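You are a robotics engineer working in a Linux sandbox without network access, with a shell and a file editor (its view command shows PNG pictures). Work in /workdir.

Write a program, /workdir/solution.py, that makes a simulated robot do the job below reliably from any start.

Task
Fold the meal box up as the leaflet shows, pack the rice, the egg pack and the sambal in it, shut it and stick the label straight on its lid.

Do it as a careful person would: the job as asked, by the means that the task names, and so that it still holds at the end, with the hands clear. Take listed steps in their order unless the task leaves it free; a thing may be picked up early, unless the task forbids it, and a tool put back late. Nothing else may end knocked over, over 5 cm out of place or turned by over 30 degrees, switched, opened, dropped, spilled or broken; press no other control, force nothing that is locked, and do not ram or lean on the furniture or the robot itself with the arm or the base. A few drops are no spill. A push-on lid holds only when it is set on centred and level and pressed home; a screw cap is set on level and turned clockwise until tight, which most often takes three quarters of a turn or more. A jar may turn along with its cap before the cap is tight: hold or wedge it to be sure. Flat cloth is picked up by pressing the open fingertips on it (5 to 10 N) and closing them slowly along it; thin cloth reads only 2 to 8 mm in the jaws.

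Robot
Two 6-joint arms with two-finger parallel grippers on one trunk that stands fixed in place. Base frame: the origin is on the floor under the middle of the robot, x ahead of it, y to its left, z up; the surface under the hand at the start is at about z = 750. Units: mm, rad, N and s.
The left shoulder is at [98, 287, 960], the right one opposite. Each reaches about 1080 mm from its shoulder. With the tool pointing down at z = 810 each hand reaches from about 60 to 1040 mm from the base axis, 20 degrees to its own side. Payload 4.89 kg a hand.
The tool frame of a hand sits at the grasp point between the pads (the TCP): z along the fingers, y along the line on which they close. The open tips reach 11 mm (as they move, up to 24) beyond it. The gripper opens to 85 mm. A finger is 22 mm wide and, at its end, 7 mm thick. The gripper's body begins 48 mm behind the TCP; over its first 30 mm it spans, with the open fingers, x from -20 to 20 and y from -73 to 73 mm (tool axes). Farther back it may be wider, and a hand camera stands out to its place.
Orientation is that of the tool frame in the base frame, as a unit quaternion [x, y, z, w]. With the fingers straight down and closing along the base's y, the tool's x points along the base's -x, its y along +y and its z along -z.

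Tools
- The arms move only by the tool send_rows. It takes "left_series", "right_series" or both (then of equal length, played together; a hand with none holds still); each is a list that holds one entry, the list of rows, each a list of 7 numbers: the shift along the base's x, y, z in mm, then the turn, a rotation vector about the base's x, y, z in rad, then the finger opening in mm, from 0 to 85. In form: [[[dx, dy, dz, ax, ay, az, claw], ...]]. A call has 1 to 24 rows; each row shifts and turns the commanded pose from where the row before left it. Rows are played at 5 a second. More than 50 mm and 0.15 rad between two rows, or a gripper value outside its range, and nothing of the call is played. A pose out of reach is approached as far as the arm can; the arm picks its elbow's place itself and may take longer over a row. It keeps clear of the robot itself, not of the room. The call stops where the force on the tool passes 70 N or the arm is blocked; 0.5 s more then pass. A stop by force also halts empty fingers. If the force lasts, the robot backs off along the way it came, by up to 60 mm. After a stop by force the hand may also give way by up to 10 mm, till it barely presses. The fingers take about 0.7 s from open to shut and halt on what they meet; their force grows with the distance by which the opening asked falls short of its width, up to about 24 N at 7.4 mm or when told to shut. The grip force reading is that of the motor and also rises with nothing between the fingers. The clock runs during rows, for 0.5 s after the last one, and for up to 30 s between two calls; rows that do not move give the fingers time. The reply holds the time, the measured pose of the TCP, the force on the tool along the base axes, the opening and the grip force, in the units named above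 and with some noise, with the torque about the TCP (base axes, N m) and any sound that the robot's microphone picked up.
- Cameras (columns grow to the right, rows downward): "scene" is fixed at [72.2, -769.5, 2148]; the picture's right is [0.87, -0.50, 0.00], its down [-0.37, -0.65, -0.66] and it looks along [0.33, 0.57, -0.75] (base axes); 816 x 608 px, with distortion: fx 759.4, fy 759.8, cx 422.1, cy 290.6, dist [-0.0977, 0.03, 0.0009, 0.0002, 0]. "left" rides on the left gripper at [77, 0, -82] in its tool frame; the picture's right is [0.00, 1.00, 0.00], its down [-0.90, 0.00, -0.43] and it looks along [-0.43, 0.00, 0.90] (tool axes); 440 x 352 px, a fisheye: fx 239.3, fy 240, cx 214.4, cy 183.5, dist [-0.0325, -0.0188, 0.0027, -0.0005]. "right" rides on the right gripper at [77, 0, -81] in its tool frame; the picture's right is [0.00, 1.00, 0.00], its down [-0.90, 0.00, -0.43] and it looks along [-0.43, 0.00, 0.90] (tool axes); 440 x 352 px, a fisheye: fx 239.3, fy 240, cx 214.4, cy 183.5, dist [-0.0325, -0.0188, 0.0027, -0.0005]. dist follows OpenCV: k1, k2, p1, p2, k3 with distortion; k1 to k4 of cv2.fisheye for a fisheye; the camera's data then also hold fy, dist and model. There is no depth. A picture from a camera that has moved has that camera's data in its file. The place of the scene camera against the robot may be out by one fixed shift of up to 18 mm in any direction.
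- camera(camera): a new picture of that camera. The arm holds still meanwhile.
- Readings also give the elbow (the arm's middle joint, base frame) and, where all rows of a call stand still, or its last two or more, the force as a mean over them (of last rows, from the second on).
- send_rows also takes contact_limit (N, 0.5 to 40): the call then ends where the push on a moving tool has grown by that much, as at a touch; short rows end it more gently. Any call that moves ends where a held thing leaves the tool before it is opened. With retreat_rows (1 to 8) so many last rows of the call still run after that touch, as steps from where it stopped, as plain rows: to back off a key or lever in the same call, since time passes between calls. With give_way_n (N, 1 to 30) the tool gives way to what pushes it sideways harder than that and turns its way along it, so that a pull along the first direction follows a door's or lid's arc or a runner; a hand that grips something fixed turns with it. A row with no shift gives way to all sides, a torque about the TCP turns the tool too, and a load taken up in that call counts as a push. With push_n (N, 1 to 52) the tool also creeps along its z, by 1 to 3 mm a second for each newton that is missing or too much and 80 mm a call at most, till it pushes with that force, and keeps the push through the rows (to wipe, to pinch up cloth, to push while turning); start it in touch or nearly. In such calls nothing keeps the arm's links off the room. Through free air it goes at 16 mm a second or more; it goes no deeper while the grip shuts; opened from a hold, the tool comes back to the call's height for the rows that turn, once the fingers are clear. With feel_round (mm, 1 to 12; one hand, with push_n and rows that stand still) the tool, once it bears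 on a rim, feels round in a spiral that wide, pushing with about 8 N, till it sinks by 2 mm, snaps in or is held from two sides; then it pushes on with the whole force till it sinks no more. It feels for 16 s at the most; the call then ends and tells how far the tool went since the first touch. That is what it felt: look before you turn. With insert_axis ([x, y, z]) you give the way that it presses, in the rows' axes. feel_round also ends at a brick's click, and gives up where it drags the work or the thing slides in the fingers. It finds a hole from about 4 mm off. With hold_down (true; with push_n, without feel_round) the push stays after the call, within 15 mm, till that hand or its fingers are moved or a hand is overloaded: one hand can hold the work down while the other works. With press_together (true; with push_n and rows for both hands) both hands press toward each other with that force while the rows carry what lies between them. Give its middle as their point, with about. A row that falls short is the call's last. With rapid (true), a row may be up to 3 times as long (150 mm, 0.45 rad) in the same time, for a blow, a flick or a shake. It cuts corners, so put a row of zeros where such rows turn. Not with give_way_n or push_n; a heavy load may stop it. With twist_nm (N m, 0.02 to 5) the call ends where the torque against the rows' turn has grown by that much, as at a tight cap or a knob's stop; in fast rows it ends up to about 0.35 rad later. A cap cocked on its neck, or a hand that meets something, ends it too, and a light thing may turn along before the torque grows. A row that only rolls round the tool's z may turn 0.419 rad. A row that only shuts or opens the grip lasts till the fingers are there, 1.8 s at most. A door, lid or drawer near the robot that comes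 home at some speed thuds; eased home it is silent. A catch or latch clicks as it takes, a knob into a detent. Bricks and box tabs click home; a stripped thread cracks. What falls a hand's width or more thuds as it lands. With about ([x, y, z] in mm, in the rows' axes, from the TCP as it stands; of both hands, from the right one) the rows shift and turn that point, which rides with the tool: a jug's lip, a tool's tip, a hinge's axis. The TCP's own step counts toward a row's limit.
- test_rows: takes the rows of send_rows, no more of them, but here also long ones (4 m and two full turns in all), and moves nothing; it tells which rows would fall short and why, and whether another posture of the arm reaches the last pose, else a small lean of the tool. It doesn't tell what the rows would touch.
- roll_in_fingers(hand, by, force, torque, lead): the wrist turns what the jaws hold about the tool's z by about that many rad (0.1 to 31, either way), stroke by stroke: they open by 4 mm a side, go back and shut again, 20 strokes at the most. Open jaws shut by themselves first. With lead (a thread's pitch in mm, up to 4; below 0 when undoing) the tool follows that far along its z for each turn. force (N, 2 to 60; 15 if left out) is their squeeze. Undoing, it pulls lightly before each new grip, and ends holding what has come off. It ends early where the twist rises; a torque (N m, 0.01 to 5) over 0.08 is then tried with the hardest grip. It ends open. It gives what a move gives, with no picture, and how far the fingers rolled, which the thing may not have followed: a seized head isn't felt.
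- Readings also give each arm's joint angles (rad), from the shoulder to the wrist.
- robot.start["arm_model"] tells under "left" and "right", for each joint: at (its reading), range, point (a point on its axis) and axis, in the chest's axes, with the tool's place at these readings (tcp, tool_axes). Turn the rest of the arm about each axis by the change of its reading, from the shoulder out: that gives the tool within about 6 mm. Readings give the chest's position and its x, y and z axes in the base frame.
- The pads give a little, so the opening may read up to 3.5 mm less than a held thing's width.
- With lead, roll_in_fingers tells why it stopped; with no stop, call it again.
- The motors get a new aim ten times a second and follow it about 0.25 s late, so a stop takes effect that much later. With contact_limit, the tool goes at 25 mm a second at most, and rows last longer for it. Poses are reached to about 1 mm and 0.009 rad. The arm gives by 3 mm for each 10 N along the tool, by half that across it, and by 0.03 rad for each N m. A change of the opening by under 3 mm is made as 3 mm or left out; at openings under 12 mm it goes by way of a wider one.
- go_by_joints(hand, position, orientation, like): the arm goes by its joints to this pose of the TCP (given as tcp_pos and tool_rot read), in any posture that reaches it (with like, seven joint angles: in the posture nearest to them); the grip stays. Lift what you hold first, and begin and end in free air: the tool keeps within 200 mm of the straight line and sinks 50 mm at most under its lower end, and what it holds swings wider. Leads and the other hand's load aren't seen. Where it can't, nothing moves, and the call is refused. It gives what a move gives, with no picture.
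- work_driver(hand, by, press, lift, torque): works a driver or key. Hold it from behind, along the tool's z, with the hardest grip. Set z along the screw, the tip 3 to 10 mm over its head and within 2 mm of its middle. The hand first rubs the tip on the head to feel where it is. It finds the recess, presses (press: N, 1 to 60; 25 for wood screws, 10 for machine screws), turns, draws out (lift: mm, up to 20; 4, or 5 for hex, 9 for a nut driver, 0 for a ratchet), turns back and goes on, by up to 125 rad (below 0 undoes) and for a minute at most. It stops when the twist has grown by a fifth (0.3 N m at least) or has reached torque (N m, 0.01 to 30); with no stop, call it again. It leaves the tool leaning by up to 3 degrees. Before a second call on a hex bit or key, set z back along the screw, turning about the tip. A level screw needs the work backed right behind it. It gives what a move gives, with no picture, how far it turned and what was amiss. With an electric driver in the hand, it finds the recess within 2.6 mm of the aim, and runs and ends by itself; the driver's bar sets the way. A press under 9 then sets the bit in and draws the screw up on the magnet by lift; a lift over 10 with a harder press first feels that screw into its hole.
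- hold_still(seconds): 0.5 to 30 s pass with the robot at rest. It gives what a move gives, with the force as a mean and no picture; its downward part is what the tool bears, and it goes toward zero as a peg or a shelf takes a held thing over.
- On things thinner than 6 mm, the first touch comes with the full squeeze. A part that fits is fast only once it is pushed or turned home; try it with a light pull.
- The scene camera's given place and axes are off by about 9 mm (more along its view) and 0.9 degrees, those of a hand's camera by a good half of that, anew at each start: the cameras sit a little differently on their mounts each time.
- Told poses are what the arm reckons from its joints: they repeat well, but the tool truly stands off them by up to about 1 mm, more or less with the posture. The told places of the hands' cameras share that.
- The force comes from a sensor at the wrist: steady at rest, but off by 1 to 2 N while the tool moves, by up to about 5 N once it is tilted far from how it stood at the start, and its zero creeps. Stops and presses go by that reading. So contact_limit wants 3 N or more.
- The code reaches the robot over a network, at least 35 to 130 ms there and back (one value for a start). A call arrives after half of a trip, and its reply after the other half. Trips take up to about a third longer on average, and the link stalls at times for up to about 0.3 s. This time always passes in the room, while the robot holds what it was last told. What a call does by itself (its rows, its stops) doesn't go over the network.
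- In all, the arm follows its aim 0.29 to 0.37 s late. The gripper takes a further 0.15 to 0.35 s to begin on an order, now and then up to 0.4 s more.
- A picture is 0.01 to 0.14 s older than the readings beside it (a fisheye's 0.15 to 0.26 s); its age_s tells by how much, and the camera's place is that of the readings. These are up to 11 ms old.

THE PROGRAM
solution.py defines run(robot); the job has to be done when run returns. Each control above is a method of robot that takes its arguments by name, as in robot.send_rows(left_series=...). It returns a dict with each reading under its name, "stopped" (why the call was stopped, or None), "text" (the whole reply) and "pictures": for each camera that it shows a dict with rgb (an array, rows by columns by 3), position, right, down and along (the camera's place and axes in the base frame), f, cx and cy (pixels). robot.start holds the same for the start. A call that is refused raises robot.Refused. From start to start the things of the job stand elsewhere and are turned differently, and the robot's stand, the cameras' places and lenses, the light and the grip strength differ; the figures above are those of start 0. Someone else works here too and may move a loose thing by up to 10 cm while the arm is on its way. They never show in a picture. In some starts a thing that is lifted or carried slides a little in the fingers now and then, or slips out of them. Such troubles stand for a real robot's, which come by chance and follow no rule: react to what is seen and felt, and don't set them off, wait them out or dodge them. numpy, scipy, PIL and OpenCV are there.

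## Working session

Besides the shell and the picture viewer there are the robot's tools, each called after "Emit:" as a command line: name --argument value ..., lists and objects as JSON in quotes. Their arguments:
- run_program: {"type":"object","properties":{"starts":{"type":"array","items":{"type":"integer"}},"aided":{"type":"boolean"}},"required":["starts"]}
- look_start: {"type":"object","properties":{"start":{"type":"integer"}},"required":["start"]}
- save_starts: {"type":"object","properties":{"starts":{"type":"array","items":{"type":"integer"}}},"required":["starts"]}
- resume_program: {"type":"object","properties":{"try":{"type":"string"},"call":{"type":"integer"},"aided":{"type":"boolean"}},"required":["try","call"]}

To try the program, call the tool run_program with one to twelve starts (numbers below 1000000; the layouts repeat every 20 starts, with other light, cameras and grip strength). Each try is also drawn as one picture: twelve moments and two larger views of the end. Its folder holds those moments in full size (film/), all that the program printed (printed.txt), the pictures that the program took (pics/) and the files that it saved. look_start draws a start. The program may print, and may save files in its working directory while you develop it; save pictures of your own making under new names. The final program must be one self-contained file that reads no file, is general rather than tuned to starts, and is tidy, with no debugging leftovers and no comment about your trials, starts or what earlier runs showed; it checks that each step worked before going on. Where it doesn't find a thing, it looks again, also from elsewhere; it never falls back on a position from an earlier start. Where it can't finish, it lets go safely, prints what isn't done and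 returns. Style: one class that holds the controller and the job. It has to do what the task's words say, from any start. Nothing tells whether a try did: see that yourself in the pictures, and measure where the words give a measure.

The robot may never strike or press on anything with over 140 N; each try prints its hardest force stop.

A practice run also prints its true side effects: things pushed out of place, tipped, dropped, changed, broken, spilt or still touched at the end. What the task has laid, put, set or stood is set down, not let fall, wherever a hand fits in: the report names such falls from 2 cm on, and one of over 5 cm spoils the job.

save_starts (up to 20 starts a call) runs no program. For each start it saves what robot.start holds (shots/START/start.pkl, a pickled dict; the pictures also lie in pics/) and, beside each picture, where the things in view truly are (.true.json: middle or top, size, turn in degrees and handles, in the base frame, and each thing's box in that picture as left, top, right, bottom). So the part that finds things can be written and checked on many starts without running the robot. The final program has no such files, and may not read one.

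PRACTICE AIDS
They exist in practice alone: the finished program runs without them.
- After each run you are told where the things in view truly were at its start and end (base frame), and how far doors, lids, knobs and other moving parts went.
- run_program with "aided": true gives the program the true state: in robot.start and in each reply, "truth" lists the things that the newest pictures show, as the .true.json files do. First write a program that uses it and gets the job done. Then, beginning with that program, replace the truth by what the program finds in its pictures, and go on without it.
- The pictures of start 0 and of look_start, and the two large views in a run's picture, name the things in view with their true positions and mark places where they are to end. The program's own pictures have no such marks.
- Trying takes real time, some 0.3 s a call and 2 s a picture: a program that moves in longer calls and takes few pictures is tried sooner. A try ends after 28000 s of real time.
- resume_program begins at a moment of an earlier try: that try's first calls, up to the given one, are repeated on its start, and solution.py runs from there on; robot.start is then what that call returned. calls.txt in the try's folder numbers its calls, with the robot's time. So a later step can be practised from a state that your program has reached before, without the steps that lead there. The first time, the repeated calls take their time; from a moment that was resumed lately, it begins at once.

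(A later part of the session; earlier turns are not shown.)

```bash
cd /workdir; ls; wc -l job.py dev.py t2.py fake.py; sed -n 1,420p job.py
```

```text
__pycache__
c1.py
c2.py
c3.py
c4.py
c5.py
c6.py
c7.py
c8.py
c9.py
dev.py
dev_055.py
ds.py
fake.py
job.py
job_022.py
job_029.py
job_040.py
job_044.py
job_046.py
job_052.py
job_054.py
job_055.py
lab.py
lib.py
model.py
pics
plan.py
runs
see.py
see_055.py
shots
sol_steps.py
solution.py
start0
steps.py
t1.py
t2.py
t3.py
t4.py
t5.py
t6.py
t7.py
t8.py
t9.py
tools.py
tp.py
v
 1255 job.py
   88 dev.py
   70 t2.py
   44 fake.py
 1457 total
"""Folds a meal box from its flat blank, packs it, shuts it and sticks its label on.

Lengths are in mm and angles in degrees. The pose of a thing is x, y, z and its turn about the vertical.
The box's frame has its origin on the table under the middle of the base, and its axes ahead (toward the lid), left and up.
A target for a hand is a position, an orientation and an opening.
"""
import re
from functools import partial

import cv2
import numpy as np
from scipy.ndimage import binary_closing, binary_erosion, binary_fill_holes, map_coordinates
from scipy.spatial.transform import Rotation as Rot

LEFT, RIGHT = 1, -1
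HAND = {LEFT: 'left', RIGHT: 'right'}
DOWN = np.diag([-1.0, 1.0, -1.0])
SHOULDER = (60, 420)
PADS = np.array([0, 30, 113])
PAD_LINES = [[(-10.8, 42.5, -12), (-10.8, 42.5, 5)], [(-6, 42.5, 11.4), (6, 42.5, 11.4)], [(9.5, 44, 10.1), (9.5, 48, 10.1)]]
LOOKOUTS = [(500, 310, 1080), (430, 190, 1100), (620, 430, 1050)]

TABLE, BOARD, FEEDER, CARD = 750.0, 8.0, 75.0, 2.6
HALF_U, HALF_V, WALL, LID_TOP = 60.4, 98.4, 73.0, 76.0
LABEL_V, BAND = -20.8, 36.5
PINCH, LAY = 17.0, 36.0
# width in the jaws, lean of the hand toward the robot, place in the box (ahead, side)
FOOD = {'rice': (50, 18, 14, LEFT), 'egg pack': (48, 18, 19, RIGHT), 'sambal': (47, 0, -29, 0)}
# image in which the thing is dark, length and width, heights of its rims, their corner radius, share of them that must show
LOOKS = {'rice': ('not green', (79, 49), (6, 15), 10, 0.4), 'egg pack': ('not red', (70, 48), (1, 20), 3, 0.4),
         'sambal': ('dim', (47, 47), (19, 19), 23.5, 0.68), 'label': ('not red', (100, 17), (0, 0), 0.1, 0.45),
         'hanging label': ('not red', (100, 13), (0, 0), 0.1, 0.2)}

# Plan views in the box's frame of what must stay clear of the board and the feeder.
BODY = [(-135, -150), (-135, 150), (95, 150), (95, -150)]
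FLAT_SIDE = [(-62, 100), (-62, 251), (62, 251), (62, 100)]
EDGE_FINGER = [(-12, 250), (-12, 276), (12, 276), (12, 250)]
WING_FINGER = [(225, 105), (225, 135), (252, 141), (266, 118)]
WING_HAND = [(200, 90), (200, 135), (322, 165), (333, 135), (310, 90)]
EAR_HAND = [(118, 135), (150, 238), (116, 275), (60, 275), (-205, 208), (-130, 125)]
EAR_KNUCKLE = [(122, 135), (114, 258), (25, 256), (-118, 190), (-114, 135)]
SIDE_HAND = [(-24, 190), (-22, 338), (22, 338), (24, 190)]
HOLDER = [(-66, 205), (-66, 256), (66, 256), (66, 205)]
EAR_POSES = [((105, 139, 14), 47, 0), ((25, 133, 40), 52, 0), ((-112, 142, 90), 26, 16), ((-106, 140, 45), 28, 19)]
# working hand, its outline, the other hand's outline, its poses nearest to the shoulder (fingertip, lean sideways, lean toward the robot)
STAGES = {'right ears': (RIGHT, EAR_HAND, FLAT_SIDE, EAR_POSES), 'left ears': (LEFT, EAR_KNUCKLE, HOLDER, EAR_POSES),
          'left side': (LEFT, EDGE_FINGER, BODY, [((0, 255, 8), 22, 0)]), 'right side': (RIGHT, SIDE_HAND, BODY, [((0, 255, 8), 22, 0)]),
          'packing': (RIGHT, EDGE_FINGER, BODY, [((-80, 56, 110), 0, 54)])}


# -------------------------------------------------------------------- geometry
def rot(axis, degrees):
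    return Rot.from_euler(axis, degrees, degrees=True).as_matrix()


def sin(degrees):
    return np.sin(np.radians(degrees))


def cos(degrees):
    return np.cos(np.radians(degrees))


def placed(points, pose):
    """Points of a thing's frame in the base frame."""
    c, s = cos(pose[3]), sin(pose[3])
    return points @ np.array([[c, s, 0], [-s, c, 0], [0, 0, 1]]) + pose[:3]


def tool(turn=0.0, left=0.0, near=0.0):
    """Fingers down, turned about their own axis, the hand leaning to the left and toward the robot."""
    return rot('y', -near) @ rot('x', -left) @ rot('z', turn) @ DOWN


def tip_length(opening):
    """How far the fingertips reach beyond the TCP."""
    return 24 - 57 * (cos(6) - np.sqrt(1 - (opening / 114 - sin(6)) ** 2))


def finger_reach(direction, orientation):
    """How far the shut fingers' end stands out from their tip in a direction."""
    x, y, z = direction @ orientation
    return max(7 * abs(x) + 7 * abs(y) - 4 * z + 4 * np.hypot(x, z), 11 * abs(x) + 13 * abs(y) - 7 * z)


def chain(lengths, bends):
    """Reach and height of the lower free edge of a row of hinged panels."""
    a = np.cumsum(bends)
    return np.dot(lengths, cos(a)) + CARD / 2 * sin(a[-1]), np.dot(lengths, sin(a)) + CARD / 2 * (1 - cos(a[-1]))


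def beside(angle, length, height, lean):
    """Where the shut fingers' tip stands, out from a flap's hinge, when they touch its outside."""
    up = np.arange(0.0, 42)
    half = np.where(up < 7, 3.7 + np.sqrt(3.3 ** 2 - np.maximum(3.3 - up, 0) ** 2), 13)
    x = up * sin(lean) - half * cos(lean)
    z = height + up * cos(lean) + half * sin(lean)
    along = (z - CARD / 2 + CARD / 2 * cos(angle)) / sin(angle)
    face = along * cos(angle) + CARD / 2 * sin(angle)
    return np.max((face - x)[along <= length]), height


def outline(corners, spacing=15.0, side=LEFT):
    """Points along a closed polygon, mirrored for the right side."""
    corners = np.array(corners, float) * [1, side]
    return np.vstack([np.linspace(a, b, int(np.linalg.norm(b - a) / spacing) + 1, endpoint=False)
                      for a, b in zip(corners, np.roll(corners, -1, 0))])


def gap(points, poses, block):
    """Least distance from points of the box's plan to a rectangle (pose, half sizes), for each pose of the box."""
    middle, half = block
    z = np.exp(1j * np.radians(poses[:, 3:])) * (points @ [1, 1j]) + (poses[:, :2] - middle[:2]) @ [[1], [1j]]
    z = z * np.exp(-1j * np.radians(middle[3]))
    x, y = np.abs(z.real) - half[0], np.abs(z.imag) - half[1]
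    return (np.hypot(np.maximum(x, 0), np.maximum(y, 0)) + np.minimum(np.maximum(x, y), 0)).min(1)


def arm_span(side, tip, left, near, poses):
    """Distance from the shoulder to the wrist, with the fingertip at a point of the box, for each pose of the box."""
    fingers, turn = tool(0, left, near)[:, 2], np.exp(1j * np.radians(poses[:, 3] * side))
    wrist = np.array(tip) - 266 * fingers
    flat = poses[:, 0] + 1j * side * poses[:, 1] + turn * complex(*wrist[:2]) - complex(*SHOULDER)
    ahead = np.sqrt(np.maximum(abs(flat) ** 2 - 134 ** 2, 1))
    lean = (turn * complex(*fingers[:2]) * (ahead - 134j) / flat).real
    return abs(ahead + 1j * (wrist[2] - 210) + 100 * (fingers[2] - 1j * lean) / np.hypot(lean, fingers[2]))


# -------------------------------------------------------------------- the blank
def blank():
    """The blank's panels as they lie flat: parent, foot of the crease, outline."""
    def both_sides(corners):
        return corners + [(u, -v) for u, v in corners[::-1]]

    def both_ends(corners):
        return corners + [(-u, v) for u, v in corners[::-1]]

    panels = {'base': (None, None, both_sides([(-HALF_U, HALF_V), (HALF_U, HALF_V)])),
              'front': ('base', (-HALF_U, 0), both_sides([(-122, 4), (-126, 10), (-133.2, 13), (-133.2, 95), (-HALF_U, 95)])),
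              'back': ('base', (HALF_U, 0), both_sides([(HALF_U, 95), (133.5, 95)])),
              'lid': ('back', (133.5, 0), both_sides([(133.5, 87), (251, 87)])),
              'tuck': ('lid', (251, 0), both_sides([(251, 82), (299, 82), (311, 76.5), (317, 62)]))}
    ear = [(63, 95), (130.8, 95), (128.7, 127), (115.7, 150.4), (63, 150.4)]
    for side, hand in HAND.items():
        for name, parent, crease, corners in (
                ('front ear', 'front', 95, [(-u, v) for u, v in ear]), ('back ear', 'back', 95, ear),
                ('wing', 'lid', 86.9, [(134.4, 87), (142.4, 110), (157.8, 129.4), (184, 148.6), (198, 150.4), (220, 150.4), (243.7, 87)]),
                ('outer', 'base', HALF_V, both_ends([(61.6, HALF_V), (61.6, 171.3)])),
                ('top', hand + ' outer', 171.3, both_ends([(57.7, 171.3), (57.7, 178.2)])),
                ('inner', hand + ' top', 178.2, both_ends([(57.4, 178.2), (54.4, 248.2), (45, 248.2), (42.5, 251), (20, 251), (17.5, 248.2)]))):
            panels[f'{hand} {name}'] = parent, (0, side * crease), [(u, side * v) for u, v in corners]
    return panels


PANELS = blank()


def fold(shape, spacing):
    """Points along the rim of each panel, on both faces, in the box's frame; shape holds the creases' angles."""
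    frames, rims = {}, {}
    for name, (parent, crease, corners) in PANELS.items():
        r, t = frames.get(parent, (np.eye(3), np.array([0, 0, CARD / 2])))
        if parent:
            foot = np.array([*crease, 0.0])
            turn = Rot.from_rotvec(np.cross(np.sign(foot), [0, 0, shape.get(name, 0)]), degrees=True).as_matrix()
            r, t = r @ turn, t + r @ (foot - turn @ foot)
        frames[name] = r, t
        rim = outline(corners, spacing) @ r[:, :2].T + t
        rims[name] = np.array([rim - CARD / 2 * r[:, 2], rim + CARD / 2 * r[:, 2]])
    return rims


def firm(shape):
    """The panels whose place is sure, as they lie flat or are locked."""
    def flat(name):
        return name is None or (not shape.get(name) and flat(PANELS[name][0]))

    locked = [hand for hand in HAND.values() if shape.get(hand + ' outer', 0) > 80]
    return ([name for name in PANELS if flat(name)]
            + [f'{hand} {part}' for hand in locked for part in ('outer', 'top', 'inner', 'front ear', 'back ear')]
            + ['front', 'back'] * (len(locked) == 2) + ['lid', 'tuck', 'left wing', 'right wing'] * (shape.get('lid', 0) > 85))


def prism(length, width, low, high, corner):
    """Rims of a block with rounded corners."""
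    angles = np.add.outer([0, 90, 180, 270], np.linspace(5, 85, 5)).ravel()
    ring = np.stack([cos(angles), sin(angles)], 1)
    rim = outline(corner * ring + np.sign(ring) * [length / 2 - corner, width / 2 - corner], 5)
    return {'block': np.array([np.insert(rim, 2, z, axis=1) for z in (low, high)])}


# -------------------------------------------------------------------- pictures
def project(view, points, mount=None):
    """Pixels of points; mount is the camera's shift, and its turn about the pads, from its told place."""
    mount = view['mount'] if mount is None else mount
    p = ((points - view['position']) @ view['axes'] - PADS - mount[:3]) @ Rot.from_rotvec(mount[3:], degrees=True).as_matrix() + PADS
    radius = np.hypot(p[..., :1], p[..., 1:2]) + 1e-9
    angle = np.arctan2(radius, p[..., 2:])
    bent = angle * (1 + np.polyval([*view['dist'][::-1], 0], np.minimum(angle, 1.2) ** 2))
    return p[..., :2] / radius * bent * [view['f'], view['fy']] + [view['cx'], view['cy']]


def sample(image, pixels):
    return map_coordinates(image, [pixels[..., 1], pixels[..., 0]], order=1, output=float)


def paint(view, polygons, scale=1):
    mask = np.zeros(np.array(view['free'].shape) // scale, np.uint8)
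    for pixels in polygons:
        cv2.fillPoly(mask, [np.int32(((pixels + 0.5) / scale - 0.5) * 16)], 1, shift=4)
    return mask


def hand_balls(opening):
    """Balls (x, y, z, radius) in the tool frame that cover a hand's fingers, and its body."""
    half = opening / 2
    knots = np.array([(half + 5, 8, 13), (half + 7, 40, 15), (half + 17, 55, 20), (np.interp(opening, [0, 85], [38, 52]), 88, 27)])
    finger = np.vstack([np.linspace(a, b, 6) for a, b in zip(knots, knots[1:])])
    fingers = [(0, side * y, tip_length(opening) - up, radius) for side in HAND for y, up, radius in finger]
    body = [(0, 0, -z, 48) for z in range(95, 300, 30)] + [(80, 0, -100, 34)]
    return np.array(fingers + [(0, y, -72, 24) for y in (-20, 0, 20)]), np.array(body)


def table_tint(rgb):
    """The picture's colour of the grey table, which is the least yellow of its large areas."""
    pixels = cv2.blur(rgb.astype(np.float32), (5, 5)).reshape(-1, 3)
    pixels = pixels[(pixels.min(1) > 70) & (pixels.max(1) < 230)]
    warmth = np.log(pixels[:, 0] / pixels[:, 2])
    counts, bins = np.histogram(warmth, np.arange(-0.4, 0.6, 0.02))
    first = np.argmax(counts > 0.25 * counts.max())
    grey = pixels[abs(warmth - bins[first + np.argmax(counts[first:first + 3])] - 0.01) < 0.03].mean(0)
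    return grey / grey.mean()


def make_view(picture, side, hands, tint, mount):
    """A picture with the images that tell the things apart, and the mask of what the hands leave free."""
    view = dict(picture, side=side, hand=hands[side][:2], mount=mount, axes=np.array([picture[k] for k in ('right', 'down', 'along')]).T)
    raw = cv2.GaussianBlur(picture['rgb'].astype(np.float32), (0, 0), 0.7)
    view['colour'] = colour = (raw / tint + 3).astype(np.float32)
    red, green, blue = np.log(colour).transpose(2, 0, 1)
    limit = np.interp(raw[..., :2].mean(2), [40, 140, 210, 235, 255], [0.15, 0.09, 0.075, 0.045, -0.04])
    view['table'] = np.clip(0.5 + (limit - red + blue) / 0.09, 0, 1)
    for key, excess in (('not green', (green - red - 0.15) / 0.24), ('not red', (red - 2 * green + blue - 0.25) / 0.4)):
        view[key] = np.clip(0.5 - excess, 0, 1) * ~binary_erosion(binary_fill_holes(binary_closing(excess > 0, iterations=2)))
    view['dim'] = -2 * blue
    view['free'] = free = np.zeros(red.shape, np.uint8)
    cv2.circle(free, (int(view['cx']), int(view['cy'])), int(0.95 * view['f']), 1, -1)
    for hand, (position, axes, opening) in hands.items():
        fingers, body = hand_balls(opening)
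        balls = fingers if hand == side else np.vstack([fingers, body])
        middles = position + balls[:, :3] @ axes.T
        radii = view['f'] * np.arcsin(np.minimum(balls[:, 3] / np.linalg.norm(middles - view['position'], axis=1), 1))
        for pixel, radius in zip(project(view, middles), radii):
            cv2.circle(free, tuple(map(int, pixel)), int(radius), 0, -1)
    view['coarse'] = {k: cv2.resize(view['table'] * free, None, fx=1 / k, fy=1 / k, interpolation=cv2.INTER_AREA) for k in (2, 4)}
    return view


def pad_view(view):
    """The view in the frame of its own hand."""
    position, axes = view['hand']
    return dict(view, position=(view['position'] - position) @ axes, axes=axes.T @ view['axes'],
                free=np.ones_like(view['free']), light=np.log(view['colour'].sum(2)) / 0.8)


def pad_edges(view, pose):
    """Points on the outline of the open pads in their own camera, and the outward steps there."""
    lines = np.array([np.linspace(a, b, 10) * [1, side, 1] for side in HAND for a, b in PAD_LINES])
    along = np.gradient(project(view, placed(lines, pose)), axis=1)
    steps = along[..., ::-1] * [1, -1] / np.linalg.norm(along, axis=2, keepdims=True) * np.sign(lines[..., 1:2])
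    return lines.reshape(-1, 3), steps.reshape(-1, 2)


def silhouette(rims, sure, view, pose):
    """Points of the sure parts on a thing's outline in a picture, and the outward steps there (a pixel or a millimetre)."""
    pixels = {name: project(view, placed(rim, pose)) for name, rim in rims.items()}
    cover = paint(view, [face for name in sure for face in pixels[name]])
    cover |= cv2.dilate(paint(view, [face for name in rims if name not in sure for face in pixels[name]]), np.ones((9, 9)))
    clear = view['free'] * (1 - cover)
    found = []
    for name in sure:
        points, ahead = (rims[name] + np.roll(rims[name], -1, 1)) / 2, np.roll(pixels[name], -1, 1)
        along, faces = (ahead - pixels[name]).mean(0), (ahead + pixels[name]) / 2
        length = np.linalg.norm(along, axis=1, keepdims=True) + 1e-9
        stretch = np.maximum(view['f'] / np.linalg.norm(placed(points[0], pose) - view['position'], axis=1, keepdims=True), 1)
        for way in (1, -1):
            step = way * along[:, ::-1] * [1, -1] / length * stretch
            outer = np.argmax((faces * step).sum(2), 0), np.arange(len(step))
            keep = np.min([sample(image, faces[outer] + k * step) for image, k in ((clear, 2.5), (clear, 5), (view['free'], -4))], 0) > 0.7
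            found.append(np.hstack([points[outer], step])[keep & (length[:, 0] > 1.5)])
    found = np.vstack(found)
    return found[:, :3], found[:, 3:]


def find_edges(view, outside, pixels, steps, reach):
    """Where the image named outside rises along each outward step, and whether it does."""
    offsets = np.arange(-reach - 4, reach + 4.1, 0.5)
    line = pixels[:, None] + offsets[:, None] * steps[:, None]
    kernel = np.array([[-1] * 6 + [-0.6, -0.3, 0, 0.3, 0.6] + [1] * 6]) / 6.9
    rise = cv2.filter2D(sample(view[outside], line), -1, kernel)[:, 8:-8]
    best = np.arange(len(pixels)), np.argmax(rise * (1 - 0.3 * (offsets[8:-8] / reach) ** 2), 1)
    edges = line[:, 8:-8][best]
    seen = (rise[best] > 0.45) & (sample(view['free'], edges + 3 * steps) * sample(view['free'], edges - 3 * steps) > 0.9)
    offsets = np.arange(-2.5, 2.6, 0.25)
    line = edges[:, None] + offsets[:, None] * steps[:, None]
    slope = sum(np.gradient(sample(view['colour'][..., k], line), axis=1) ** 2 for k in range(3)) * np.hanning(len(offsets)) + 1e-12
    return edges + steps * (slope @ offsets / slope.sum(1))[:, None], seen


def track(views, outside, edge_points, pose, spread, reaches):
    """Fits a pose to the edges in the pictures and, if spread has twelve more entries, also the cameras' mounts.

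    Returns the pose, the share of the outline that was found, and how far the pose may be off.
    """
    mounts = {view['side']: view['mount'] for view in views}
    x = np.concatenate([pose] + [mounts.get(side, np.zeros(6)) for side in HAND])
    basis = np.eye(16)[np.flatnonzero(spread)] * np.pad(spread, (0, 16 - len(spread)))
    change = np.zeros(len(basis))
    for reach in reaches:
        slopes, misses, seen = [], [], []
        for view in views:
            points, steps = edge_points(view, x[:4])
            if len(points) == 0:
                continue
            mount = slice(4, 10) if view['side'] == LEFT else slice(10, 16)
            pixels = [project(view, placed(points, y[:4]), y[mount]) for y in (x, *(x + basis / 100))]
            edges, found = find_edges(view, outside, pixels[0], steps, reach)
            across = steps / (steps ** 2).sum(1, keepdims=True)
            slopes.append(100 * ((pixels[1:] - pixels[0]) * across).sum(2).T)
            misses.append(((edges - pixels[0]) * across).sum(1))
            seen.append(found)
        if not seen:
            return pose, 0.0, np.inf
        slopes, misses, seen = np.vstack(slopes), np.concatenate(misses), np.concatenate(seen)
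        step = np.zeros(len(basis))
        for width in (reach, reach / 2, reach / 3, reach / 4, reach / 4):
            weights = seen / (1 + ((misses - slopes @ step) / width) ** 2) ** 2 / 4
            step = np.linalg.solve(slopes.T * weights @ slopes + np.eye(len(basis)), slopes.T * weights @ misses - change)
        change, x = change + step, x + step @ basis
        for side, mount in mounts.items():
            mount[:] = x[4:10] if side == LEFT else x[10:]
    fits = seen & (abs(misses - slopes @ step) < 1.6)
    found, whole = (slopes.T * k @ slopes / 4 + np.eye(len(basis)) for k in (fits, 1))
    doubt = np.sqrt(np.diag(basis.T @ np.linalg.inv(found) @ basis))
    return x[:4], np.linalg.eigvals(np.linalg.solve(whole, found)).real.min(), np.max(doubt[:4] * [1, 1, 0, 2])


def contrast(views, rims, pose, scale):
    """How much table shows just outside the box's outline, less what shows inside it."""
    points = placed(np.vstack([rim.mean(0) for rim in rims.values()]), pose)
    ends = np.cumsum([rim.shape[1] for rim in rims.values()])
    total = 0.0
    for view in views:
        mask = paint(view, np.split(project(view, points), ends[:-1]), scale)
        total += (view['coarse'][scale] * (cv2.dilate(mask, np.ones((5, 5))) - 2.0 * mask)).sum()
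    return total


def search(views, rims, pose, reach):
    """The likeliest poses of the box within reach of a pose."""
    def best(middle, ranges, steps, count):
        grid = np.meshgrid(*(np.arange(-(r // s), r // s + 1) * s for r, s in zip(ranges, steps)))
        poses = middle + np.insert(np.stack(grid, -1).reshape(-1, 3), 2, 0, axis=1)
        return poses[np.argsort([-contrast(views, rims, p, 4) for p in poses])[:count]]

    coarse = np.array([24.0, 24.0, 9.0])
    found = best(pose, (reach, reach, 45), coarse, 5)
    for k in (2, 3, 5):
        found = [best(p, coarse / k, coarse / k, 1)[0] for p in found]
    return sorted(found, key=lambda p: -contrast(views, rims, p, 4))


def spots(view, outside, middle, reach, size, turns):
    """Poses of the likeliest dark patches of this length and width on a level plane."""
    steps = np.arange(-reach, reach, 3.0)
    grid = middle + np.stack(np.meshgrid(steps, steps, 0), -1)[:, :, 0]
    pixels = project(view, grid)
    seen = np.float32(sample(view['free'], pixels) > 0.5)
    value = seen * np.float32(sample(view[outside], pixels))
    span = 3 * np.arange(-(size[0] // 5) - 5, size[0] // 5 + 6)
    scores = []
    for turn in turns:
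        z = (span + 1j * span[:, None]) * np.exp(-1j * np.radians(turn))
        out = np.maximum(abs(z.real) - size[0] / 2, abs(z.imag) - size[1] / 2) if size[0] > size[1] else abs(z) - size[0] / 2
        means = []
        for area in (out < -1, (out > 2) & (out < 14)):
            total, share = (cv2.filter2D(image, -1, np.float32(area / area.sum()), borderType=cv2.BORDER_CONSTANT) for image in (value, seen))
            means.append(np.where(share > 0.6, total / np.maximum(share, 0.6), np.nan))
        scores.append(np.nan_to_num(means[1] - means[0]))
    best = np.max(scores, 0)
    peaks = sorted(map(tuple, np.argwhere((best > 0.25) & (best == cv2.dilate(best, np.ones((15, 15)))))), key=lambda k: -best[k])
    return [np.array([*grid[k], turns[np.argmax([score[k] for score in scores])]]) for k in peaks[:6]]


def recognise(views, name, middle, reach, turns=range(0, 180, 6)):
    """The pose of a food, or of the label's red band, on the level of middle and within reach of it; None if it does not show."""
    outside, size, heights, corner, least = LOOKS[name]
    edge_points, oblong = partial(silhouette, prism(*size, *heights, corner), ['block']), size[0] > size[1]
    for pose in spots(views[0], outside, middle + [0, 0, np.mean(heights)], reach, size, turns if oblong else [0]):
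        pose[2] = middle[2]
        pose, support, doubt = track(views, outside, edge_points, pose, [10, 10, 0, 8 * oblong], (8, 4, 3))
        if support > least and doubt < 7:
            return pose
    return None


class Job:
    """The controller and the job. A step that goes wrong raises RuntimeError and is done again."""

    def __init__(self, robot):
        self.robot, self.state = robot, robot.start
        self.troubles = (RuntimeError, robot.Refused)
        self.aim = {s: self.pose(s) for s in HAND}
        self.grip = {s: self.opening(s) for s in HAND}
        self.mounts = {s: np.zeros(6) for s in HAND}
        self.tints = {s: [] for s in HAND}
        self.views, self.shape = [], {}
        self.box = np.array([520.0, 20.0, TABLE, 0.0])
        self.board = self.feeder = self.feeder_foot = self.nearest_x = None
```

```bash
cd /workdir; sed -n 420,820p job.py
```

```text
    # ---------------------------------------------------------------- moving
    @property
    def origin(self):
        return np.array([*self.box[:2], TABLE])

    @property
    def axes(self):
        return rot('z', self.box[3])

    def read(self, side, what):
        return np.array(self.state[f'{HAND[side]}_{what}'], float)

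    def pose(self, side):
        return self.read(side, 'tcp_pos'), Rot.from_quat(self.read(side, 'tool_rot')).as_matrix()

    def opening(self, side):
        return float(np.clip(self.read(side, 'gripper_width'), 0, 85))

    def tip(self, side):
        """The measured place of the fingertips in the box's frame."""
        p, r = self.pose(side)
        return (p + r[:, 2] * tip_length(self.grip[side]) - self.origin) @ self.axes

    def at(self, point, orientation, opening=0.0, across=0.0):
        """The target that puts the fingertips, or a point across from them, at a point of the box's frame."""
        r = self.axes @ orientation
        return self.origin + self.axes @ np.array(point, float) - r @ [0, across, tip_length(opening)], r, opening

    def shifted(self, target, shift):
        return (target[0] + self.axes @ np.array(shift, float), *target[1:])

    def by(self, side, shift, opening=None):
        return self.shifted((*self.aim[side], self.grip[side] if opening is None else opening), shift)

    def overlook(self, side):
        return self.at([-10, 240 * side, 230], tool(-90 * side, left=15 * side), 85)

    def send(self, rows, **options):
        self.state = self.robot.send_rows(**{HAND[s] + '_series': [r] for s, r in rows.items()}, **options)
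        return self.state['stopped']

    def rows(self, side, way, step, turn):
        """The rows that take a hand through a list of targets, each of which may name its own step, and the targets after each row."""
        (p0, r0), rows, targets = self.aim[side], [], []
        if Rot.from_matrix(way[0][1] @ r0.T).magnitude() > 2.3:
            way = [((p0 + way[0][0]) / 2, DOWN, way[0][2])] + way
        for p, r, opening, *pace in way:
            d, w = p - p0, Rot.from_matrix(r @ r0.T).as_rotvec()
            n = int(max(1, np.ceil(np.linalg.norm(d) / (pace[0] if pace else step)), np.ceil(np.linalg.norm(w) / turn)))
            rows += [[*map(float, d / n), *map(float, w / n), float(opening)]] * n
            targets += [(p0 + d * k / n, Rot.from_rotvec(w * k / n).as_matrix() @ r0, opening) for k in range(1, n + 1)]
            p0, r0 = p, r
        return rows, targets

    def move(self, ways, step=48.0, turn=0.145, rest=0, **options):
        """Takes the hands through their lists of targets; tells whether a touch ended that early."""
        plans = {s: self.rows(s, way, step, turn) for s, way in ways.items()}
        count = max(len(rows) for rows, _ in plans.values()) + rest
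        padded = {s: rows + [[0.0] * 6 + rows[-1][6:]] * (count - len(rows)) for s, (rows, _) in plans.items()}
        for first in range(0, count, 24):
            stopped = self.send({s: rows[first:first + 24] for s, rows in padded.items()}, **options)
            row = stopped and re.search(r'row (\d+)', self.state['text'])
            done = first + (int(row[1]) if row else 24)
            remaining = {s: targets[min(done, len(targets)) - 1:] for s, (_, targets) in plans.items()}
            shortfall = max(self.settle(s, targets[0], stopped) for s, targets in remaining.items())
            if stopped and 'left the tool' in stopped:
                return self.move(remaining, rest=rest, **options)
            if stopped and 'as much as was asked' in stopped:
                return True
            if stopped or shortfall > 25:
                raise RuntimeError(stopped or 'a pose is out of reach')
        return False

    def settle(self, side, target, stopped):
        """Keeps the record of a hand's commanded pose true; returns how far the hand is from its target."""
        shortfall = np.linalg.norm(target[0] - self.pose(side)[0])
        adrift = shortfall > (2.2 if np.linalg.norm(self.read(side, 'force')) < 4 else 25)
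        self.aim[side], self.grip[side] = self.pose(side) if stopped or adrift else target[:2], target[2]
        return shortfall

    def push(self, side, direction, force, rows=8, **options):
        self.send({side: [[0.0] * 6 + [float(self.grip[side])]] * rows}, push_n=force,
                  insert_axis=[float(x) for x in self.axes @ direction], **options)
        self.aim[side] = self.pose(side)

    def withdraw(self, side, shift, opening=None):
        self.move({side: [self.by(side, shift, opening)]}, rest=1)
        self.aim[side] = self.pose(side)

    def let_go(self, side):
        self.withdraw(side, [0, 0, 22], min(self.grip[side] + 4, 85) if self.grip[side] else 0)

    def wait(self, seconds):
        self.state = self.robot.hold_still(seconds=seconds)

    def note(self, text):
        pass

    def stand_clear(self):
        """Draws each hand back along its fingers, up and sideways, from wherever a step has left it."""
        for side in sorted(HAND, key=lambda s: -self.tip(s)[2]):
            (p, r), (_, v, z) = self.pose(side), self.tip(side)
            opening = 50 if z > 180 else self.opening(side)
            back = self.shifted((p - 60 * r[:, 2], r, opening), [0, 0, 10])
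            up = self.shifted(back, [0, 0, max(130 - z + 60 * r[2, 2], 0)])
            self.aim[side] = p, r
            for way in ([(p, r, opening), back], [up, self.shifted(up, [0, side * max(215 - v * side, 0), 0])]):
                try:
                    self.move({side: way}, step=20, rest=1)
                except self.troubles as trouble:
                    print(f'While drawing back: {trouble}')

    # ---------------------------------------------------------------- looking
    def look(self, *sides):
        hands = {s: (*self.pose(s), self.opening(s)) for s in HAND}
        self.views = []
        for side in sides or HAND:
            picture = self.robot.camera(camera=HAND[side])['pictures'][HAND[side]]
            if len(self.tints[side]) < 5:
                self.tints[side].append(table_tint(picture['rgb']))
            give = [0, 0, 0.09 * max(self.read(side, 'force')[2] - 3, 0)]
            picture = dict(picture, position=np.add(picture['position'], give))
            self.views.append(make_view(picture, side, hands, np.median(self.tints[side], 0), self.mounts[side]))
        return self.views

    def fit(self, views, guess, spread=(15, 15, 0, 5), reaches=(12, 6, 3, 3)):
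        return track(views, 'table', partial(silhouette, fold(self.shape, 6), firm(self.shape)), guess, spread, reaches)[:2]

    def locate(self, reach=120):
        """Finds the box in new pictures; returns how far its edges are from where they were taken to be, or None if it does not show."""
        pose, support = self.fit(self.look(), self.box)
        if support < 0.5:
            for guess in search(self.views, fold(self.shape, 40), self.box, reach)[:2]:
                other = self.fit(self.views, guess)
                if other[1] > max(support + 0.15, 0.45):
                    pose, support = other
        self.note(f'L{support:.2f}')
        if support < 0.33:
            return None
        shift, self.box = np.linalg.norm((pose - self.box) * [1, 1, 0, 2]), pose
        return shift

    def lookouts(self, *sides):
        """Takes the hands to one high place after another, and yields the pictures from there."""
        for place in LOOKOUTS:
            self.move({s: [(np.multiply(place, [1, s, 1]), DOWN, 85)] for s in sides}, rest=1)
            yield self.look(*sides)

    def hunt(self, side, name, height):
        """The pose of a thing at about this height over the table, on a hand's half of it."""
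        for views in self.lookouts(side):
            pose = recognise(views, name, np.array([620, 280 * side, self.box[2] + height]), 330)
            if pose is not None:
                return pose
        raise RuntimeError(f'the {name} is not to be seen')

    def stand_off(self):
        """Takes both hands to their places beside the box, and finds it."""
        self.move({s: [self.overlook(s)] for s in HAND})
        shift = self.locate()
        if shift is None and all(self.locate(240) is None for _ in self.lookouts(*HAND)):
            raise RuntimeError('the box is not to be seen')
        if shift is None or shift > 30:
            self.stand_off()

    def gauge(self, panel):
        """Measures a crease's angle in the last pictures; where they leave it open, the expected angle stands."""
        expected = self.shape.get(panel, 0)
        self.note(f'G{panel}')
        return max(np.arange(-25, 101, 2.5), key=lambda angle: contrast(self.views, fold({**self.shape, panel: angle}, 40), self.box, 2)
                   - 0.3 * abs(angle - expected))

    def approach(self, hover):
        """Takes the hands to their places over the box, and follows if it has been moved meanwhile."""
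        self.move(hover())
        for _ in range(3):
            if (self.locate() or 0) < 8:
                return
            self.move({s: way[-1:] for s, way in hover().items()})
        raise RuntimeError('the box does not stay in its place')

    def hold(self, side, force):
        """Presses the box on the table, and makes sure that it is where the hand expected it."""
        self.push(side, [0, 0, -1], force, hold_down=True)
        self.note('held')
        if (self.locate() or 0) > 16:
            raise RuntimeError('the box has been moved')

    def survey(self):
        """Finds the blank and learns from it how the cameras sit on the hands; finds the board and the feeder."""
        self.look()
        for views in self.lookouts(*HAND):
            self.box = search(views, fold({}, 40), np.array([520, 20, TABLE, 0]), 240)[0]
            if self.calibrate():
                break
        else:
            raise RuntimeError('the blank is not to be seen')
        self.nearest_x = self.box[0] - 25
        rice, egg = (self.hunt(LEFT, name, BOARD) for name in ('rice', 'egg pack'))
        self.board = np.array([*(egg + 0.05 * (egg - rice))[:3], egg[3] + 90]), (138, 62)
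        label = self.label_pose(self.hunt(RIGHT, 'label', FEEDER))
        self.feeder, self.feeder_foot = ((np.append(placed([ahead, 0, 0], label), label[3]), (half, 60)) for ahead, half in ((25, 71), (41, 55)))
        self.note('surveyed')

    def calibrate(self):
        """Fits the cameras' mounts to their own pads and to the blank; tells whether all pictures agree."""
        views = []
        for side in HAND:
            self.mounts[side][:] = 0
            self.move({-side: [self.at([0, -330 * side, 280], tool(60 * side), 85)]})
            for point, r in (([90, 20, 330], tool(-10 * side)), ([60, 70, 230], tool(-90 * side)),
                             ([30, 150, 130], tool(-75 * side, left=35 * side)), ([-20, 60, 130], tool(0, near=25))):
                self.move({side: [self.at(np.multiply(point, [1, side, 1]), r, 85)]}, rest=1)
                views += self.look(side)
        self.move({s: [self.overlook(s)] for s in HAND})
        track([pad_view(v) for v in views], 'light', pad_edges, np.zeros(4), [0] * 4 + [5, 5, 8, 0, 0, 0] * 2, (24, 12, 6, 3, 3))
        self.box, _ = self.fit(views, self.box, [30, 30, 1, 10] + [0.4, 0.4, 0.8, 0.5, 0.5, 0.5] * 2, (16, 10, 5, 3, 3))
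        supports = [self.fit([view], self.box, (8, 8, 0, 3), (3,))[1] for view in views]
        self.note(f'calibrated {np.round(supports, 2).tolist()}')
        return min(supports) > 0.2

    @staticmethod
    def label_pose(band):
        """The pose of the label's middle, turned toward its red band, which lies on the side away from the robot."""
        pose = np.array([*band[:3], band[3] % 180 - 90])
        return np.append(placed([-BAND, 0, 0], pose), pose[3])

    # ---------------------------------------------------------------- making room
    def wing_trouble(self, side):
        """How far a hand lacks room or reach at its wing of the flat lid."""
        room = min(gap(outline(hand, side=side), self.box[None], block)[0] for hand, block in ((WING_FINGER, self.board), (WING_HAND, self.feeder)))
        way = np.linalg.norm(placed([290, 125 * side, 0], self.box)[:2] - np.multiply(SHOULDER, [1, side]))
        return 3 * max(8 - room, 0) + max(way - 800, 0) / 5

    def turn_blank(self):
        """Pushes the left side flap toward the robot, which swings the lid away from the feeder."""
        start, r = np.array([76, 205, 0]), tool(-90)
        self.approach(lambda: {LEFT: [self.at(start + [0, 0, 110], r)]})
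        self.move({LEFT: [self.at(start + [0, 0, 3], r)]}, rest=1)
        self.push(LEFT, [0, 0, -1], 3, rows=6)
        self.move({LEFT: [self.by(LEFT, [-75, 0, 0])]}, step=6, rest=1, push_n=3)
        self.aim[LEFT] = self.pose(LEFT)
        self.move({LEFT: [self.by(LEFT, [8, 0, 3]), self.by(LEFT, [10, 0, 80])]})
        self.stand_off()
        self.note('blank turned')

    def best_place(self, stage):
        """The way to a place for the box where the given stage, and if possible the later ones, can be done."""
        grid = np.meshgrid(self.nearest_x + np.arange(0, 171, 10), np.arange(-160, 221, 10), self.box[2], np.arange(-30, 31, 5))
        poses = np.vstack([self.box, np.stack(grid, -1).reshape(-1, 4)])
        x, y, _, turn = poses.T
        cost = (np.maximum(520 - x, 0) / 15) ** 2 + (np.maximum(x - 620, 0) / 30) ** 2 + (np.maximum(abs(y) - 50, 0) / 40) ** 2 + (turn / 7) ** 2
        cost += np.abs(poses - self.box) @ [0.005, 0.005, 0, 0.02] + 7 * (np.arange(len(poses)) > 0)
        blocks = {LEFT: self.board, RIGHT: self.feeder}

        def crowding(points, block):
            return (np.maximum(24 - gap(points, poses, block), 0) / 3) ** 2

        for name in list(STAGES)[list(STAGES).index(stage):]:
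            side, hand, holder, tight = STAGES[name]
            cramp = (np.maximum(195 - np.min([arm_span(side, *pose, poses) for pose in tight], 0), 0) / 5) ** 2
            cost += (1 if name == stage else 0.03) * (cramp + crowding(outline(hand, side=side), blocks[side])
                                                      + crowding(outline(holder, side=-side), blocks[-side]))
        lying = np.vstack([outline(BODY)] + [outline(FLAT_SIDE, side=s) for s in HAND if self.shape.get(HAND[s] + ' outer', 0) < 80])
        cost += crowding(lying, self.board) + crowding(lying, self.feeder_foot)
        for i in np.argsort(cost):
            for detour in (0, 30, 60, 90) * (i > 0):
                half = (self.box + poses[i]) / 2
                half[0] = max(half[0] - detour, self.nearest_x)
                way = np.vstack([np.linspace(self.box, half, 7), np.linspace(half, poses[i], 7)])
                gaps = [gap(lying, way, block) for block in (self.board, self.feeder_foot)]
                if all(g.min() >= min(g[0], 15) - 2 for g in gaps):
                    return [half, poses[i]]
            if i == 0:
                return []

    def make_room(self, stage):
        """Slides the box by its upright tuck flap to where the hands have room for a stage of the work."""
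        r = tool(90, near=-4)
        for _ in range(2):
            places = self.best_place(stage)
            if not places:
                return
            ahead = max(HALF_U + 240 * cos(self.gauge('back')) - 5, 79)
            self.approach(lambda: {RIGHT: [self.at([70, -190, 290], r, 85), self.at([ahead + 5, 0, 290], r, 85)]})
            self.move({RIGHT: [self.at([ahead, 0, 228], r, 85)]})
            self.move({RIGHT: [self.at([79, 0, 215], r)]}, rest=4)
            self.note('tuck held')
            way = []
            for self.box in places:
                way.append(self.at([79, 0, 215], r))
            self.move({RIGHT: way, LEFT: [self.overlook(LEFT)]}, step=15, turn=0.06, rest=1)
            self.leave_tuck(RIGHT)
            self.stand_off()
            self.note('slid')
            if np.linalg.norm((self.box - places[-1]) * [1, 1, 0, 2]) < 14:
                return

    def leave_tuck(self, side):
        self.move({side: [self.by(side, [0, 0, 2], 60)]}, rest=1)
        self.move({side: [self.by(side, [3, 0, 65]), self.by(side, [-10, 195 * side, 65])]})

    # ---------------------------------------------------------------- folding
    def catch_edge(self, side, inward, force):
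        """Lands the shut fingers beside a flat flap and presses them against its cut edge."""
        if self.move({side: [self.by(side, [0, 0, -7.5])]}, step=0.7, contact_limit=3):
            self.push(side, [0, 0, -1], 4, rows=5)
        else:
            self.move({side: [self.by(side, [0, 0, 3])]})
        self.note('landed')
        self.push(side, inward, force, rows=9)
        self.note('edge')

    def hold_base(self, side, hover, r):
        """One hand presses the base on the table while the other one waits over its start."""
        lean = tool(-90 * side, left=30 * side)
        self.approach(lambda: {side: [self.at([-22, 70 * side, 110], lean, 30)], -side: [self.at(hover, r)]})
        self.move({side: [self.at([-22, 0, 10], lean, 30)]})
        self.hold(side, 32)

    def hold_flat_side(self, side):
        r = tool(-90 * side, left=3 * side)
        self.approach(lambda: {side: [self.at([-25, 225 * side, 110], r, 80)]})
        self.move({side: [self.at([0, 228 * side, 8], r, 80)]})
        self.hold(side, 28)

    def release(self, holder):
        self.let_go(holder)
        self.move({s: [self.by(s, [0, 20 * s, 80])] for s in HAND})

    def behind_lid(self, side, angle, radius=176, sideways=120, lead=0.0):
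        """The target that touches the lid's outside when the back wall stands at this angle."""
        lean = np.interp(angle, [30, 70], [10, 0])
        x, z = beside(angle, radius, radius * sin(angle) - np.interp(angle, [30, 90], [28, 22]) * sin(max(angle, 90)), lean)
        return self.at([HALF_U + x - lead, sideways * side, z], tool(-90 * side, left=side * np.interp(sideways, [114, 120], [0, 12]), near=-lean))

    def before_front(self, side, angle, lead=0.0):
        """The target that touches the front wall's outside when it stands at this angle."""
        lean = np.interp(angle, [50, 120], [22, 5])
        x, z = beside(angle, WALL, WALL * sin(angle) - 16 * sin(max(angle, 90)), lean)
        return self.at([-HALF_U - x + lead, -50 * side, z], tool(-90 * side, near=lean))

    def lift_back(self):
        """Lifts the lid by the cut edge of a wing, twice, till the back wall keeps enough of a bend for a finger to get behind it."""
        def arc(first, angles):
            x0, z0 = chain([WALL, 98], [first, 0])
            points = [chain([WALL, 98], [a, min(0.7 * (a - first), 13)]) for a in angles]
            return [self.by(side, [x - x0, 0, z - z0]) for x, z in points]

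        flat = self.shape.get('back', 0) < 5
        for _ in range(3):
            if flat and min(map(self.wing_trouble, HAND)) > 16:
                self.turn_blank()
        side = min((RIGHT, LEFT), key=self.wing_trouble)
        edge, normal = np.array([231.5, 120 * side, 0]), np.array([0.944, 0.33 * side, 0])
        r, way = tool(-70.7 * side), []
        self.hold_base(-side, edge + 13 * normal + [0, 0, 110], r)
        if flat:
            self.move({side: [self.at(edge + 13 * normal + [0, 0, 3], r)]}, rest=1)
            self.catch_edge(side, -normal, 9)
            way = arc(0, (1, 2.5, 5, 8, 12, 16, 20, 25, 30, 35, 40, 44))
            self.shape['back'] = 10
            self.move({side: way}, step=15, rest=5)
            self.note('back lift')
        start, r = edge + 17 * normal + [0, 0, 3], tool(-70.7 * side, near=-10)
        outside = self.at(start + [8, 0, 60], r)
        self.move({side: way[::-1][1:5] + [outside, self.at(start, r)]}, step=25)
        self.push(side, -normal, 5, rows=9)
        self.note('edge again')
        way = arc(7, (9, 12, 16, 21, 27, 34, 42, 50, 58, 66, 74, 80))
        self.move({side: way}, step=20)
        self.note('back lift 2')
        self.move({side: way[::-1][1:9] + [outside]}, step=30)
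        self.shape['back'] = 28
        self.release(-side)

    def fold_back(self):
        """Bends the back wall far past upright, so that it springs back to about upright."""
        side = min((RIGHT, LEFT), key=self.wing_trouble)
        back = partial(self.behind_lid, side)
        self.hold_flat_side(-side)
        first = back(22, 176, 114, -6)
        self.move({side: [self.shifted(first, [0, 80 * side, 140]), self.shifted(first, [20, 10 * side, 90]), first]})
        path = [(a, 176, 114, 3) for a in (28, 36, 45, 55, 65, 75, 85, 95, 105, 115)]
        path += [(122, 160, 80), (128, 125, 30), (134, 103, -15), (143, 103, -15), (151, 103, -15), (157, 103, -15)]
        self.shape.update({'back': 85, 'left back ear': -20, 'right back ear': -20})
        self.move({side: [back(*p) for p in path]}, step=25)
        self.wait(4)
        self.note('back held')
        self.move({side: [back(*p) for p in path[::-1][3:11]]}, step=35)
        self.withdraw(side, [15, 70 * side, 0])
        self.release(-side)

    def lift_front(self):
        self.make_room('right ears')
        r = tool(90)
        self.hold_base(LEFT, [-147, -120, 110], r)
        self.move({RIGHT: [self.at([-147, -22, 40], r), self.at([-147, -22, 3], r)]}, rest=1)
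        self.catch_edge(RIGHT, [1, 0, 0], 12)
        self.shape['front'] = 19
```

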